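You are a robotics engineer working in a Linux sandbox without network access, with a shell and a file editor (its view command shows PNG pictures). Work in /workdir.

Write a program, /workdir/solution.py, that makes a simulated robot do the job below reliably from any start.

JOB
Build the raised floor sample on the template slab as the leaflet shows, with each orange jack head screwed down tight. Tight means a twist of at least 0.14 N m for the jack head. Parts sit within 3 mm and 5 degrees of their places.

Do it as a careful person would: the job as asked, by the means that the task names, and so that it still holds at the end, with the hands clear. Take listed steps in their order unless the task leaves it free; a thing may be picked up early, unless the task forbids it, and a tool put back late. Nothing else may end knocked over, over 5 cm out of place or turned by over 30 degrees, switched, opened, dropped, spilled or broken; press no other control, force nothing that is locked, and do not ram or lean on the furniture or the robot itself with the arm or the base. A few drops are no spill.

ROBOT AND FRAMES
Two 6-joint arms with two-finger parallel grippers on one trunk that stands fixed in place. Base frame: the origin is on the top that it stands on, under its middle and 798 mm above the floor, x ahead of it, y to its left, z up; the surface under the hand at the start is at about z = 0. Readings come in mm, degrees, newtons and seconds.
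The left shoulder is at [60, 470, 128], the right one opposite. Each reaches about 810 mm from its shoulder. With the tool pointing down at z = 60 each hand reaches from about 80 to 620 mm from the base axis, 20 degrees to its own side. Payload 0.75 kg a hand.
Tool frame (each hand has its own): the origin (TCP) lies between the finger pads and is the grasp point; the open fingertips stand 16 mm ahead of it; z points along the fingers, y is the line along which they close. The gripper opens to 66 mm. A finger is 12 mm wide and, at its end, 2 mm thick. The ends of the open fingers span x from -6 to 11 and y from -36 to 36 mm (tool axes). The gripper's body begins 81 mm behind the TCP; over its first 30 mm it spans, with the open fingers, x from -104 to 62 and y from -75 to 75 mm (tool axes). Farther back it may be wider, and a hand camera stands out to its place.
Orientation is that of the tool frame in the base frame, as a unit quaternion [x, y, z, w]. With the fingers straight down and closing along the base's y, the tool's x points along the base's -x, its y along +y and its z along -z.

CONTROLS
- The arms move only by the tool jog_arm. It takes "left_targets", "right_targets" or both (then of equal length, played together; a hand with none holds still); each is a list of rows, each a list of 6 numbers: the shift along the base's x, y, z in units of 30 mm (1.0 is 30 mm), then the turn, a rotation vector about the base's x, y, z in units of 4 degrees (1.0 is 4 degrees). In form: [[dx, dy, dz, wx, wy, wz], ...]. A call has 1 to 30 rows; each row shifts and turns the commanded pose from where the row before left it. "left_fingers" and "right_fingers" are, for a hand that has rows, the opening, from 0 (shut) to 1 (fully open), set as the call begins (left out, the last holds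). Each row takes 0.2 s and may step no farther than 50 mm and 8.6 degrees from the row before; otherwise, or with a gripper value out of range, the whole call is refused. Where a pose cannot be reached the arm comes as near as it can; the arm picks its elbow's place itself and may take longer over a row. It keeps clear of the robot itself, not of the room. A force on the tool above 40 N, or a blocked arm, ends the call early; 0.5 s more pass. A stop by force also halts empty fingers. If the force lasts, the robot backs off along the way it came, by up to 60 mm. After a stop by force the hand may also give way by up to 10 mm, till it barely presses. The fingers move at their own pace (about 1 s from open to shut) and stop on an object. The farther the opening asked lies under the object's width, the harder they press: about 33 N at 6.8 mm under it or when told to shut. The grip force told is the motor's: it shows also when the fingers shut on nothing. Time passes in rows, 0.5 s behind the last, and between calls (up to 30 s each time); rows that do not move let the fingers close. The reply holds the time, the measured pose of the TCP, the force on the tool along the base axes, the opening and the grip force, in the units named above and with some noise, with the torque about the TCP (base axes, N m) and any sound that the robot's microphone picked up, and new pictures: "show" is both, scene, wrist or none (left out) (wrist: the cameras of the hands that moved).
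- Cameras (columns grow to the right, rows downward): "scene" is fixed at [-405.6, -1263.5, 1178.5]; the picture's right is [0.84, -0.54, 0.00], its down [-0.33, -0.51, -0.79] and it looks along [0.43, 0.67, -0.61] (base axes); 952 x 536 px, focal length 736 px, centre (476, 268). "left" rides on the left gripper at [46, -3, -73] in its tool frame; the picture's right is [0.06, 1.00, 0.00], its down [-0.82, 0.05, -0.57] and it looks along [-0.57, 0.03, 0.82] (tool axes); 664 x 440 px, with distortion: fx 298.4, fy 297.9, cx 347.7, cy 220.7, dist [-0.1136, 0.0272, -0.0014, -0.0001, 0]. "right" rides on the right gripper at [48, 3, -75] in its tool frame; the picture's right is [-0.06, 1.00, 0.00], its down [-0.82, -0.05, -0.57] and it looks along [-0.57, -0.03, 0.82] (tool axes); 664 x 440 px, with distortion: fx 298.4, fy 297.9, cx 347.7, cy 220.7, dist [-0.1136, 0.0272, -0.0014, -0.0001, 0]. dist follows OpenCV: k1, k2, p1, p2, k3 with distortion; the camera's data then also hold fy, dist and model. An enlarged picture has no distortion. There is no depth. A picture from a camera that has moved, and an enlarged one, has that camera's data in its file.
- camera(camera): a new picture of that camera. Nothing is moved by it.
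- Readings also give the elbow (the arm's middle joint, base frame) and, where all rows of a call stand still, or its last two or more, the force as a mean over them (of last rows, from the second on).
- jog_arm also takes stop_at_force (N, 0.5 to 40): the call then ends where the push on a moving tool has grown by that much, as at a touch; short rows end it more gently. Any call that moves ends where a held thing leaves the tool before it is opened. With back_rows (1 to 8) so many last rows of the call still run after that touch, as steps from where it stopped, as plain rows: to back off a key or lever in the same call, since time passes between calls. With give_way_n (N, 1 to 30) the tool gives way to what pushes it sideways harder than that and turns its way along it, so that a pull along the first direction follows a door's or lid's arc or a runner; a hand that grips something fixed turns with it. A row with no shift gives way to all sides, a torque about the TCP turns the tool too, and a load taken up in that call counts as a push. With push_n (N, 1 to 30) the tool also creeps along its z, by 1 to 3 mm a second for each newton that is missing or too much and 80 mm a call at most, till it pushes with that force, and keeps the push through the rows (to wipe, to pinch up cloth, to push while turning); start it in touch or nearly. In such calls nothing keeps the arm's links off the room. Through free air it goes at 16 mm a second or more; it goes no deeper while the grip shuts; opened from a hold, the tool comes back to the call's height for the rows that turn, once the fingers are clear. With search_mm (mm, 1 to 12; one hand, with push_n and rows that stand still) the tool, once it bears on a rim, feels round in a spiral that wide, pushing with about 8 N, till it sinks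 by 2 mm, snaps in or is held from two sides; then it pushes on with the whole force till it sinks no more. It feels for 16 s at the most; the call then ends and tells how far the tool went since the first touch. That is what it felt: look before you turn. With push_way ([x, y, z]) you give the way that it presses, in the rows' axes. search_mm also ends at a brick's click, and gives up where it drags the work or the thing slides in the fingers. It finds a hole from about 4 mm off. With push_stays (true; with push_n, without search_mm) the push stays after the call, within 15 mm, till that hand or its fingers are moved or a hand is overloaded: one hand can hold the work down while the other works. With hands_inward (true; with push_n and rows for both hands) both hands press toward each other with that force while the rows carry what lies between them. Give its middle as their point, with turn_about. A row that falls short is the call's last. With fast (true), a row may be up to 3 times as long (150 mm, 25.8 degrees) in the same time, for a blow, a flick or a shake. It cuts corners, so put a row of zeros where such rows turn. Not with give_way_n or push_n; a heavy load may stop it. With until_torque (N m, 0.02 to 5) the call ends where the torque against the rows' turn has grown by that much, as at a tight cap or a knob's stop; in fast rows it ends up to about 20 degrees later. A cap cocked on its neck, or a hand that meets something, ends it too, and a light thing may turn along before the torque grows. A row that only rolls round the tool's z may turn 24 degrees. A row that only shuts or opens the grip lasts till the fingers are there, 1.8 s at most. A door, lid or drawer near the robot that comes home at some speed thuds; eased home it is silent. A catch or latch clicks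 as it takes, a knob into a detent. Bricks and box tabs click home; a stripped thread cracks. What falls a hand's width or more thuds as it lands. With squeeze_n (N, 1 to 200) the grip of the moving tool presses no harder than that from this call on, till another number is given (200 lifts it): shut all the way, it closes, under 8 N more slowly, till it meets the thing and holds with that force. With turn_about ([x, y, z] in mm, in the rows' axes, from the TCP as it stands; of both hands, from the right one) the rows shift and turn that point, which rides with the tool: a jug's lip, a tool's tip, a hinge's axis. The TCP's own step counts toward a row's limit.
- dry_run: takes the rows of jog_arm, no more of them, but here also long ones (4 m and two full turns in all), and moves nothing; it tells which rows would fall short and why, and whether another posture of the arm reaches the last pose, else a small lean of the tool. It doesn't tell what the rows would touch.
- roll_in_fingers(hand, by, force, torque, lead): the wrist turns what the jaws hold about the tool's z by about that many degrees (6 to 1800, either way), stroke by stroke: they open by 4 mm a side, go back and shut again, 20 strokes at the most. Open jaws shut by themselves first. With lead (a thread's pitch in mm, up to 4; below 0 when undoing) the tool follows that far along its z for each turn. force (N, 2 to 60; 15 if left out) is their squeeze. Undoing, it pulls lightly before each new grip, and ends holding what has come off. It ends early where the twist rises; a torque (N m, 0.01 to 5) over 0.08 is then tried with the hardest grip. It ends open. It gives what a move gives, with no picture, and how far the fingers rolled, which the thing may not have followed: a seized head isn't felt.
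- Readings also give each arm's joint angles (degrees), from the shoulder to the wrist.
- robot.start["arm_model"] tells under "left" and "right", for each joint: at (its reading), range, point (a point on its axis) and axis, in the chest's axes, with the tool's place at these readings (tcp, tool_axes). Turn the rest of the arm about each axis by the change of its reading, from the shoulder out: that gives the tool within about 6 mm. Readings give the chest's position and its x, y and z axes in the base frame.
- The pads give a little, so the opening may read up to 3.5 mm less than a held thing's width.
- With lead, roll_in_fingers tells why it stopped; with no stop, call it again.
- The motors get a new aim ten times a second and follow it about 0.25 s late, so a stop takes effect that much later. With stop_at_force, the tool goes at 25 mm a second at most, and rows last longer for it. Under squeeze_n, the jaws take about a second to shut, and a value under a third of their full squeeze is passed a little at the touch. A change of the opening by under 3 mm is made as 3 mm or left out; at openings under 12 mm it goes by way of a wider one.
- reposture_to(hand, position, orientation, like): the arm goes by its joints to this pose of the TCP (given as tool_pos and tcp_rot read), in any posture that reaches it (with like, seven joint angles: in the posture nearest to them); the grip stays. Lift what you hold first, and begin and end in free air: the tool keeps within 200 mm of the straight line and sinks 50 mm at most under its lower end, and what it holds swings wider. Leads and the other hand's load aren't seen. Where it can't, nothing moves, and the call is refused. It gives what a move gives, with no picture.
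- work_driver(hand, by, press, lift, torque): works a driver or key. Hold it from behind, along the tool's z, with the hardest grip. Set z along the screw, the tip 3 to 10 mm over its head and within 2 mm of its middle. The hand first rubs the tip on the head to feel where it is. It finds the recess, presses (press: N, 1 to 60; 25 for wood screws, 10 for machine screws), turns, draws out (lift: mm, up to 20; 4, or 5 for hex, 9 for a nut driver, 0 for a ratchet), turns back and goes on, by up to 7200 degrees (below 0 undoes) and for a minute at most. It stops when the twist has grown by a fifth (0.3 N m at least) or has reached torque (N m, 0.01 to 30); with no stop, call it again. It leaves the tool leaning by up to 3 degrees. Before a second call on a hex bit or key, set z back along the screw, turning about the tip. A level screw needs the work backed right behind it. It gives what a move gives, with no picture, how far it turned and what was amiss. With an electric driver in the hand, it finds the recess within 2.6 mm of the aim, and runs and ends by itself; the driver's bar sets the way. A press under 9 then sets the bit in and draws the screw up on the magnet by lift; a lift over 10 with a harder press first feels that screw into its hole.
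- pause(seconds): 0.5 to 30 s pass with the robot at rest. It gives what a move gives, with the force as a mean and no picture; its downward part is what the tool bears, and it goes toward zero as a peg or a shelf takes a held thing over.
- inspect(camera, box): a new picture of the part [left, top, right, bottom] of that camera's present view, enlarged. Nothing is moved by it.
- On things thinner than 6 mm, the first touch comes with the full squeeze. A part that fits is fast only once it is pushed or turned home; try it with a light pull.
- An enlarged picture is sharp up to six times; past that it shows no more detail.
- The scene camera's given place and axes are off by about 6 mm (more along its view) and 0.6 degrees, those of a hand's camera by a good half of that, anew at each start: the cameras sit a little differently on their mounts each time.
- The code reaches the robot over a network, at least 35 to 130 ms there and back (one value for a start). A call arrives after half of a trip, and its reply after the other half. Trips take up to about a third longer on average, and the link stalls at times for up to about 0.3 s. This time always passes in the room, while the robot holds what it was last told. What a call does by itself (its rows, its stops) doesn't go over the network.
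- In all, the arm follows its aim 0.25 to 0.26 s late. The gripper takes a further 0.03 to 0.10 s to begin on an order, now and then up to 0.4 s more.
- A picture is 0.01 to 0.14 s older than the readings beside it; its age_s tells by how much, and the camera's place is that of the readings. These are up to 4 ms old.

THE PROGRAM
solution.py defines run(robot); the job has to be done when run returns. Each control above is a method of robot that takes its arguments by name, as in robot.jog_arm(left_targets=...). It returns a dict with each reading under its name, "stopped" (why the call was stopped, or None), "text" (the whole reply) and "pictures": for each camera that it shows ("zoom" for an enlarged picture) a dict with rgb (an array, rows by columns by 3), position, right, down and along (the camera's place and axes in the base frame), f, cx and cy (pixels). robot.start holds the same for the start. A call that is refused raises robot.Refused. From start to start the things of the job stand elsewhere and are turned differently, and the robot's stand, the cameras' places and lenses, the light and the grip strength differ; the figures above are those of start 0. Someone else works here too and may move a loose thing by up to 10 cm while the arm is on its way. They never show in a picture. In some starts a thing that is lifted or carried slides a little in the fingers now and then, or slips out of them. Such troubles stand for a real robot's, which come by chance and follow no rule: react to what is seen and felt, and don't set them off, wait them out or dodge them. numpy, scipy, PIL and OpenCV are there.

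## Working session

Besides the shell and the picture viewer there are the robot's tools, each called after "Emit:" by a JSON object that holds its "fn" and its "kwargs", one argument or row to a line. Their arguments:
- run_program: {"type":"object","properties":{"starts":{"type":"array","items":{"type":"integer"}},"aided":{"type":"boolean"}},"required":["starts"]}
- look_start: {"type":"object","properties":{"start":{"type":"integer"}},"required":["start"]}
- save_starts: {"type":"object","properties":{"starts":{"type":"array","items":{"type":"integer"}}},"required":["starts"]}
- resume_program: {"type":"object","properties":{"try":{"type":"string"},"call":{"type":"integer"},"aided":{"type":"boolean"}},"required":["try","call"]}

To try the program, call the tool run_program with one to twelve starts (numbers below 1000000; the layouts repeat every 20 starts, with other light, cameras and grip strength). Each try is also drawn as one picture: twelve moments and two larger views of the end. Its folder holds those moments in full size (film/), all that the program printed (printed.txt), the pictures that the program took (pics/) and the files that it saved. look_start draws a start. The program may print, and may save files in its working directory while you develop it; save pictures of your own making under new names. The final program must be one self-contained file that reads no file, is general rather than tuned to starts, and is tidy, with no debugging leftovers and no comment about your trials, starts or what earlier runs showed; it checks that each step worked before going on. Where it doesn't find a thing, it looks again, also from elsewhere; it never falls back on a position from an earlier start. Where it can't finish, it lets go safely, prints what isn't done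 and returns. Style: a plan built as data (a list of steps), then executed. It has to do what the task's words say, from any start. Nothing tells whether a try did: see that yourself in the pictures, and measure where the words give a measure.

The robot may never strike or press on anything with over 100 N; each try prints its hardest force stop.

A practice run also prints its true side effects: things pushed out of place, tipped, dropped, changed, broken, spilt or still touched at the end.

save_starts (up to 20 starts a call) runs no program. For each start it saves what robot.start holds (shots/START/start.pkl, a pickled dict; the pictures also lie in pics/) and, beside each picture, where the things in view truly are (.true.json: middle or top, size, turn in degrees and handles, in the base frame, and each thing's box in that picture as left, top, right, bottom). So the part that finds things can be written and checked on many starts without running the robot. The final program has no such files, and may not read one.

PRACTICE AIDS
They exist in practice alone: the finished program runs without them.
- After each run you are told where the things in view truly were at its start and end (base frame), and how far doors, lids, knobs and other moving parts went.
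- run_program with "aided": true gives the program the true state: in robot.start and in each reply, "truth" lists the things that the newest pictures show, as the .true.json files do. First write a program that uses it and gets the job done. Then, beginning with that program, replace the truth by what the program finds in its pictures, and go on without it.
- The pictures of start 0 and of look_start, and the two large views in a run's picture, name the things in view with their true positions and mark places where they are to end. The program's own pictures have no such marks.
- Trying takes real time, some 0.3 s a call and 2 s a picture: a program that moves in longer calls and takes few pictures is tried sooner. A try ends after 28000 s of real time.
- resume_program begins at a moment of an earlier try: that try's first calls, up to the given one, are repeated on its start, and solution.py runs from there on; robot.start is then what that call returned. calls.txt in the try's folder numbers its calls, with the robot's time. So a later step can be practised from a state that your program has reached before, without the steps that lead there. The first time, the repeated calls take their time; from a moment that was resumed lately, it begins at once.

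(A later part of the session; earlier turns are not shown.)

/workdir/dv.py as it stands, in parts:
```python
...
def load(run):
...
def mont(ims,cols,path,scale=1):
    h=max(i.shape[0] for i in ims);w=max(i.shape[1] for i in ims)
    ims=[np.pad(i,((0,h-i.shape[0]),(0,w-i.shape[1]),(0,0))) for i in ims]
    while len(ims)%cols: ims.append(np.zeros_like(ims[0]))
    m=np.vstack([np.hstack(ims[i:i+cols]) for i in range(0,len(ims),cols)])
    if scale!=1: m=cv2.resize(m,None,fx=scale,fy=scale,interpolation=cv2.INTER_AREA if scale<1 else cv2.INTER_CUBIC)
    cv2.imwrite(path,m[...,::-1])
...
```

```bash
cd /workdir && cat > t20.py <<'EOF'
from dv import *
ims=[]
for s in (10,7):
    L,P=load('runs/006_start%d'%s)
    for h in('right','left'):
        Q=[p for p in P if p['cam']==h]
        for i in (6,7,8):
            p=Q[i];print(s,h,i,p['rgb'].shape,p['f'],p['read'][h+'_tool_pos'])
            ims.append(p['rgb'])
mont(ims,3,'v/m.png',.75)
EOF
python3 t20.py; python3 - <<'EOF'
import json
for s in range(20):
    t=json.load(open('/workdir/shots/%d/pics/000_scene.true.json'%s))
    t=t if isinstance(t,list) else t.get('things',t)
    print(s,' | '.join('%s %d,%d,%d y%d t%d'%(e['name'].split()[-1][:4],*e['centre'],e['yaw'],e['tilt']) for e in t if e['name'].split()[-1] in('foot','head','batten','floorboard','slab')))
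EOF
```

```text
10 right 6 (441, 664, 3) 262.8 [267.2, -330.3, 330.4]
10 right 7 (441, 664, 3) 262.8 [398.4, -329.2, 301.2]
10 right 8 (441, 664, 3) 262.8 [383.1, -428.7, 328.6]
10 left 6 (441, 664, 3) 262.8 [267.7, 331.9, 334.1]
10 left 7 (441, 664, 3) 262.8 [398.0, 332.3, 305.6]
10 left 8 (441, 664, 3) 262.8 [381.3, 429.5, 331.5]
7 right 6 (441, 664, 3) 262.8 [271.4, -329.5, 334.0]
7 right 7 (441, 664, 3) 262.8 [400.8, -329.1, 302.7]
7 right 8 (441, 664, 3) 262.8 [383.8, -427.2, 330.3]
7 left 6 (441, 664, 3) 262.8 [269.7, 328.3, 332.7]
7 left 7 (441, 664, 3) 262.8 [398.8, 328.5, 302.2]
7 left 8 (441, 664, 3) 262.8 [382.3, 428.2, 330.1]
0 foot 501,271,29 y-16 t0 | foot 371,-293,29 y107 t0 | foot 328,334,29 y144 t0 | foot 309,-379,29 y102 t0 | batt 350,-225,31 y0 t0 | floo 530,-140,17 y0 t0 | batt 306,175,31 y168 t0 | floo 530,80,17 y0 t0 | head 425,424,26 y64 t0 | head 459,-486,25 y178 t57 | head 310,476,26 y69 t0 | head 493,-314,35 y106 t0 | slab 345,-30,22 y-90 t0
1 foot 501,315,29 y-93 t0 | foot 545,-363,29 y-123 t0 | foot 285,255,29 y-90 t0 | foot 285,-315,29 y-90 t0 | batt 350,-225,31 y0 t0 | floo 530,-140,17 y0 t0 | batt 350,165,31 y0 t0 | floo 530,80,17 y0 t0 | head 305,460,26 y-20 t0 | head 411,-306,35 y-23 t0 | head 382,226,35 y81 t0 | head 280,-440,35 y126 t0 | slab 345,-30,22 y-90 t0
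2 foot 377,240,29 y-52 t0 | foot 395,-367,29 y-179 t0 | foot 386,331,29 y101 t0 | foot 524,-315,29 y152 t0 | batt 350,-225,31 y0 t0 | floo 530,-140,17 y0 t0 | batt 350,165,31 y0 t0 | floo 527,165,17 y7 t0 | head 513,338,35 y-93 t0 | head 489,-457,35 y-89 t0 | head 282,371,35 y136 t0 | head 316,-371,35 y169 t0 | slab 345,-30,22 y-90 t0
3 foot 504,260,29 y16 t0 | foot 459,-313,29 y7 t0 | foot 470,348,29 y163 t0 | foot 329,-336,29 y-14 t0 | batt 303,-224,31 y171 t0 | floo 530,-140,17 y0 t0 | batt 350,165,31 y0 t0 | floo 530,80,17 y0 t0 | head 368,279,35 y111 t0 | head 290,-493,25 y-162 t57 | head 346,362,35 y-9 t0 | head 495,-406,35 y-147 t0 | slab 345,-30,22 y-90 t0
4 foot 478,251,29 y-89 t0 | foot 368,-293,29 y-95 t0 | foot 285,255,29 y-90 t0 | foot 269,-317,29 y134 t0 | batt 350,-225,31 y0 t0 | floo 530,-140,17 y0 t0 | batt 350,165,31 y0 t0 | floo 530,80,17 y0 t0 | head 507,348,35 y38 t0 | head 513,-370,35 y81 t0 | head 400,262,35 y-162 t0 | head 320,-411,35 y25 t0 | slab 345,-30,22 y-90 t0
5 foot 379,471,20 y-108 t0 | foot 445,-454,29 y-102 t0 | foot 537,260,29 y108 t0 | foot 305,-429,29 y-97 t0 | batt 302,-230,31 y7 t0 | floo 530,-140,17 y0 t0 | batt 350,165,31 y0 t0 | floo 530,80,17 y0 t0 | head 405,278,35 y-107 t0 | head 288,-327,35 y63 t0 | head 519,346,35 y-12 t0 | head 553,-320,35 y-142 t0 | slab 345,-30,22 y-90 t0
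6 foot 307,284,29 y12 t0 | foot 405,-343,29 y-117 t0 | foot 317,390,29 y89 t0 | foot 515,-361,29 y35 t0 | batt 286,-204,31 y-179 t0 | floo 530,-140,17 y0 t0 | batt 350,165,31 y0 t0 | floo 530,80,17 y0 t0 | head 494,359,35 y-5 t0 | head 272,-305,35 y-160 t0 | head 527,234,35 y66 t0 | head 306,-423,35 y76 t0 | slab 345,-30,22 y-90 t0
7 foot 512,427,29 y123 t0 | foot 523,-278,29 y-99 t0 | foot 298,321,29 y149 t0 | foot 281,-255,29 y25 t0 | batt 350,-175,31 y0 t0 | floo 530,-90,17 y0 t0 | batt 350,215,31 y0 t0 | floo 530,130,17 y0 t0 | head 312,423,35 y37 t0 | head 417,-258,35 y-177 t0 | head 496,305,35 y-145 t0 | head 328,-403,35 y123 t0 | slab 345,20,22 y-90 t0
8 foot 315,468,20 y-148 t0 | foot 499,-390,29 y-15 t0 | foot 281,266,29 y31 t0 | foot 307,-333,29 y-72 t0 | batt 350,-225,31 y0 t0 | floo 530,-140,17 y0 t0 | batt 307,177,31 y179 t0 | floo 530,80,17 y0 t0 | head 486,393,35 y-67 t0 | head 397,-290,35 y-18 t0 | head 519,243,35 y-17 t0 | head 322,-457,35 y160 t0 | slab 345,-30,22 y-90 t0
9 foot 293,250,29 y-90 t0 | foot 439,-444,29 y-168 t0 | foot 503,446,20 y-167 t0 | foot 322,-311,29 y93 t0 | batt 350,-225,31 y0 t0 | floo 530,-140,17 y0 t0 | batt 350,165,31 y0 t0 | floo 530,80,17 y0 t0 | head 303,365,35 y74 t0 | head 529,-335,35 y-146 t0 | head 491,262,35 y-111 t0 | head 298,-447,35 y83 t0 | slab 345,-30,22 y-90 t0
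10 foot 491,258,29 y-35 t0 | foot 433,-375,29 y-37 t0 | foot 499,379,29 y-54 t0 | foot 269,-333,29 y180 t0 | batt 350,-225,31 y0 t0 | floo 530,-140,17 y0 t0 | batt 350,165,31 y0 t0 | floo 530,80,17 y0 t0 | head 302,272,35 y39 t0 | head 409,-490,25 y-36 t57 | head 367,471,26 y166 t0 | head 291,-452,35 y25 t0 | slab 345,-30,22 y-90 t0
11 foot 370,439,25 y57 t9 | foot 480,-332,29 y12 t0 | foot 529,281,29 y112 t0 | foot 306,-307,29 y154 t0 | batt 350,-225,31 y0 t0 | floo 530,-140,17 y0 t0 | batt 350,165,31 y0 t0 | floo 530,80,17 y0 t0 | head 492,396,35 y20 t0 | head 450,-447,35 y65 t0 | head 293,298,35 y81 t0 | head 330,-451,35 y60 t0 | slab 345,-30,22 y-90 t0
12 foot 490,193,29 y179 t0 | foot 418,-406,29 y31 t0 | foot 530,276,29 y-1 t0 | foot 266,-403,29 y-149 t0 | batt 350,-275,31 y0 t0 | floo 530,-190,17 y0 t0 | batt 350,115,31 y0 t0 | floo 530,30,17 y0 t0 | head 444,300,35 y-15 t0 | head 523,-439,35 y-92 t0 | head 323,323,35 y64 t0 | head 279,-509,35 y76 t0 | slab 345,-80,22 y-90 t0
13 foot 436,359,20 y-169 t0 | foot 415,-415,29 y-90 t0 | foot 323,226,29 y-99 t0 | foot 284,-466,29 y-126 t0 | batt 350,-325,31 y0 t0 | floo 530,-240,17 y0 t0 | batt 350,65,31 y0 t0 | floo 530,-20,17 y0 t0 | head 527,223,35 y-156 t0 | head 490,-471,35 y95 t0 | head 292,323,26 y-138 t0 | head 339,-558,35 y-137 t0 | slab 345,-130,22 y-90 t0
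14 foot 530,310,29 y104 t0 | foot 550,-320,29 y-138 t0 | foot 285,255,29 y-90 t0 | foot 316,-368,29 y150 t0 | batt 350,-225,31 y0 t0 | floo 530,-140,17 y0 t0 | batt 350,165,31 y0 t0 | floo 530,80,17 y0 t0 | head 406,395,35 y-78 t0 | head 423,-446,35 y-4 t0 | head 370,250,35 y117 t0 | head 325,-499,25 y-104 t56 | slab 345,-30,22 y-90 t0
15 foot 512,351,29 y152 t0 | foot 384,-309,29 y-110 t0 | foot 315,265,29 y64 t0 | foot 281,-393,29 y7 t0 | batt 350,-225,31 y0 t0 | floo 522,-123,17 y-1 t0 | batt 350,165,31 y0 t0 | floo 530,80,17 y0 t0 | head 348,488,26 y83 t0 | head 367,-450,35 y9 t0 | head 423,237,35 y-40 t0 | head 492,-432,35 y-138 t0 | slab 345,-30,22 y-90 t0
16 foot 312,258,29 y125 t0 | foot 510,-406,29 y60 t0 | foot 281,447,20 y2 t0 | foot 267,-352,29 y93 t0 | batt 350,-225,31 y0 t0 | floo 530,-140,17 y0 t0 | batt 350,165,31 y0 t0 | floo 530,80,17 y0 t0 | head 502,452,26 y-176 t0 | head 367,-400,35 y23 t0 | head 444,357,35 y168 t0 | head 428,-302,35 y-124 t0 | slab 345,-30,22 y-90 t0
17 foot 299,354,20 y-43 t0 | foot 494,-523,29 y107 t0 | foot 531,356,20 y101 t0 | foot 428,-423,29 y-157 t0 | batt 350,-325,31 y0 t0 | floo 531,-268,17 y169 t0 | batt 350,65,31 y0 t0 | floo 530,-20,17 y0 t0 | head 507,260,35 y-44 t0 | head 288,-398,35 y-39 t0 | head 336,175,35 y-108 t0 | head 333,-532,35 y36 t0 | slab 345,-130,22 y-90 t0
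18 foot 463,261,29 y-114 t0 | foot 499,-315,29 y124 t0 | foot 363,254,29 y-125 t0 | foot 500,-413,29 y-1 t0 | batt 350,-225,31 y0 t0 | floo 530,-140,17 y0 t0 | batt 350,165,31 y0 t0 | floo 530,80,17 y0 t0 | head 375,427,25 y16 t56 | head 297,-343,35 y131 t0 | head 449,387,35 y-6 t0 | head 297,-440,35 y-171 t0 | slab 345,-30,22 y-90 t0
19 foot 294,446,20 y-146 t0 | foot 273,-339,29 y-99 t0 | foot 300,344,29 y-59 t0 | foot 523,-380,29 y158 t0 | batt 350,-225,31 y0 t0 | floo 530,-140,17 y0 t0 | batt 350,165,31 y0 t0 | floo 530,80,17 y0 t0 | head 503,283,35 y-177 t0 | head 502,-292,35 y-166 t0 | head 511,373,35 y-86 t0 | head 297,-456,35 y163 t0 | slab 345,-30,22 y-90 t0
```

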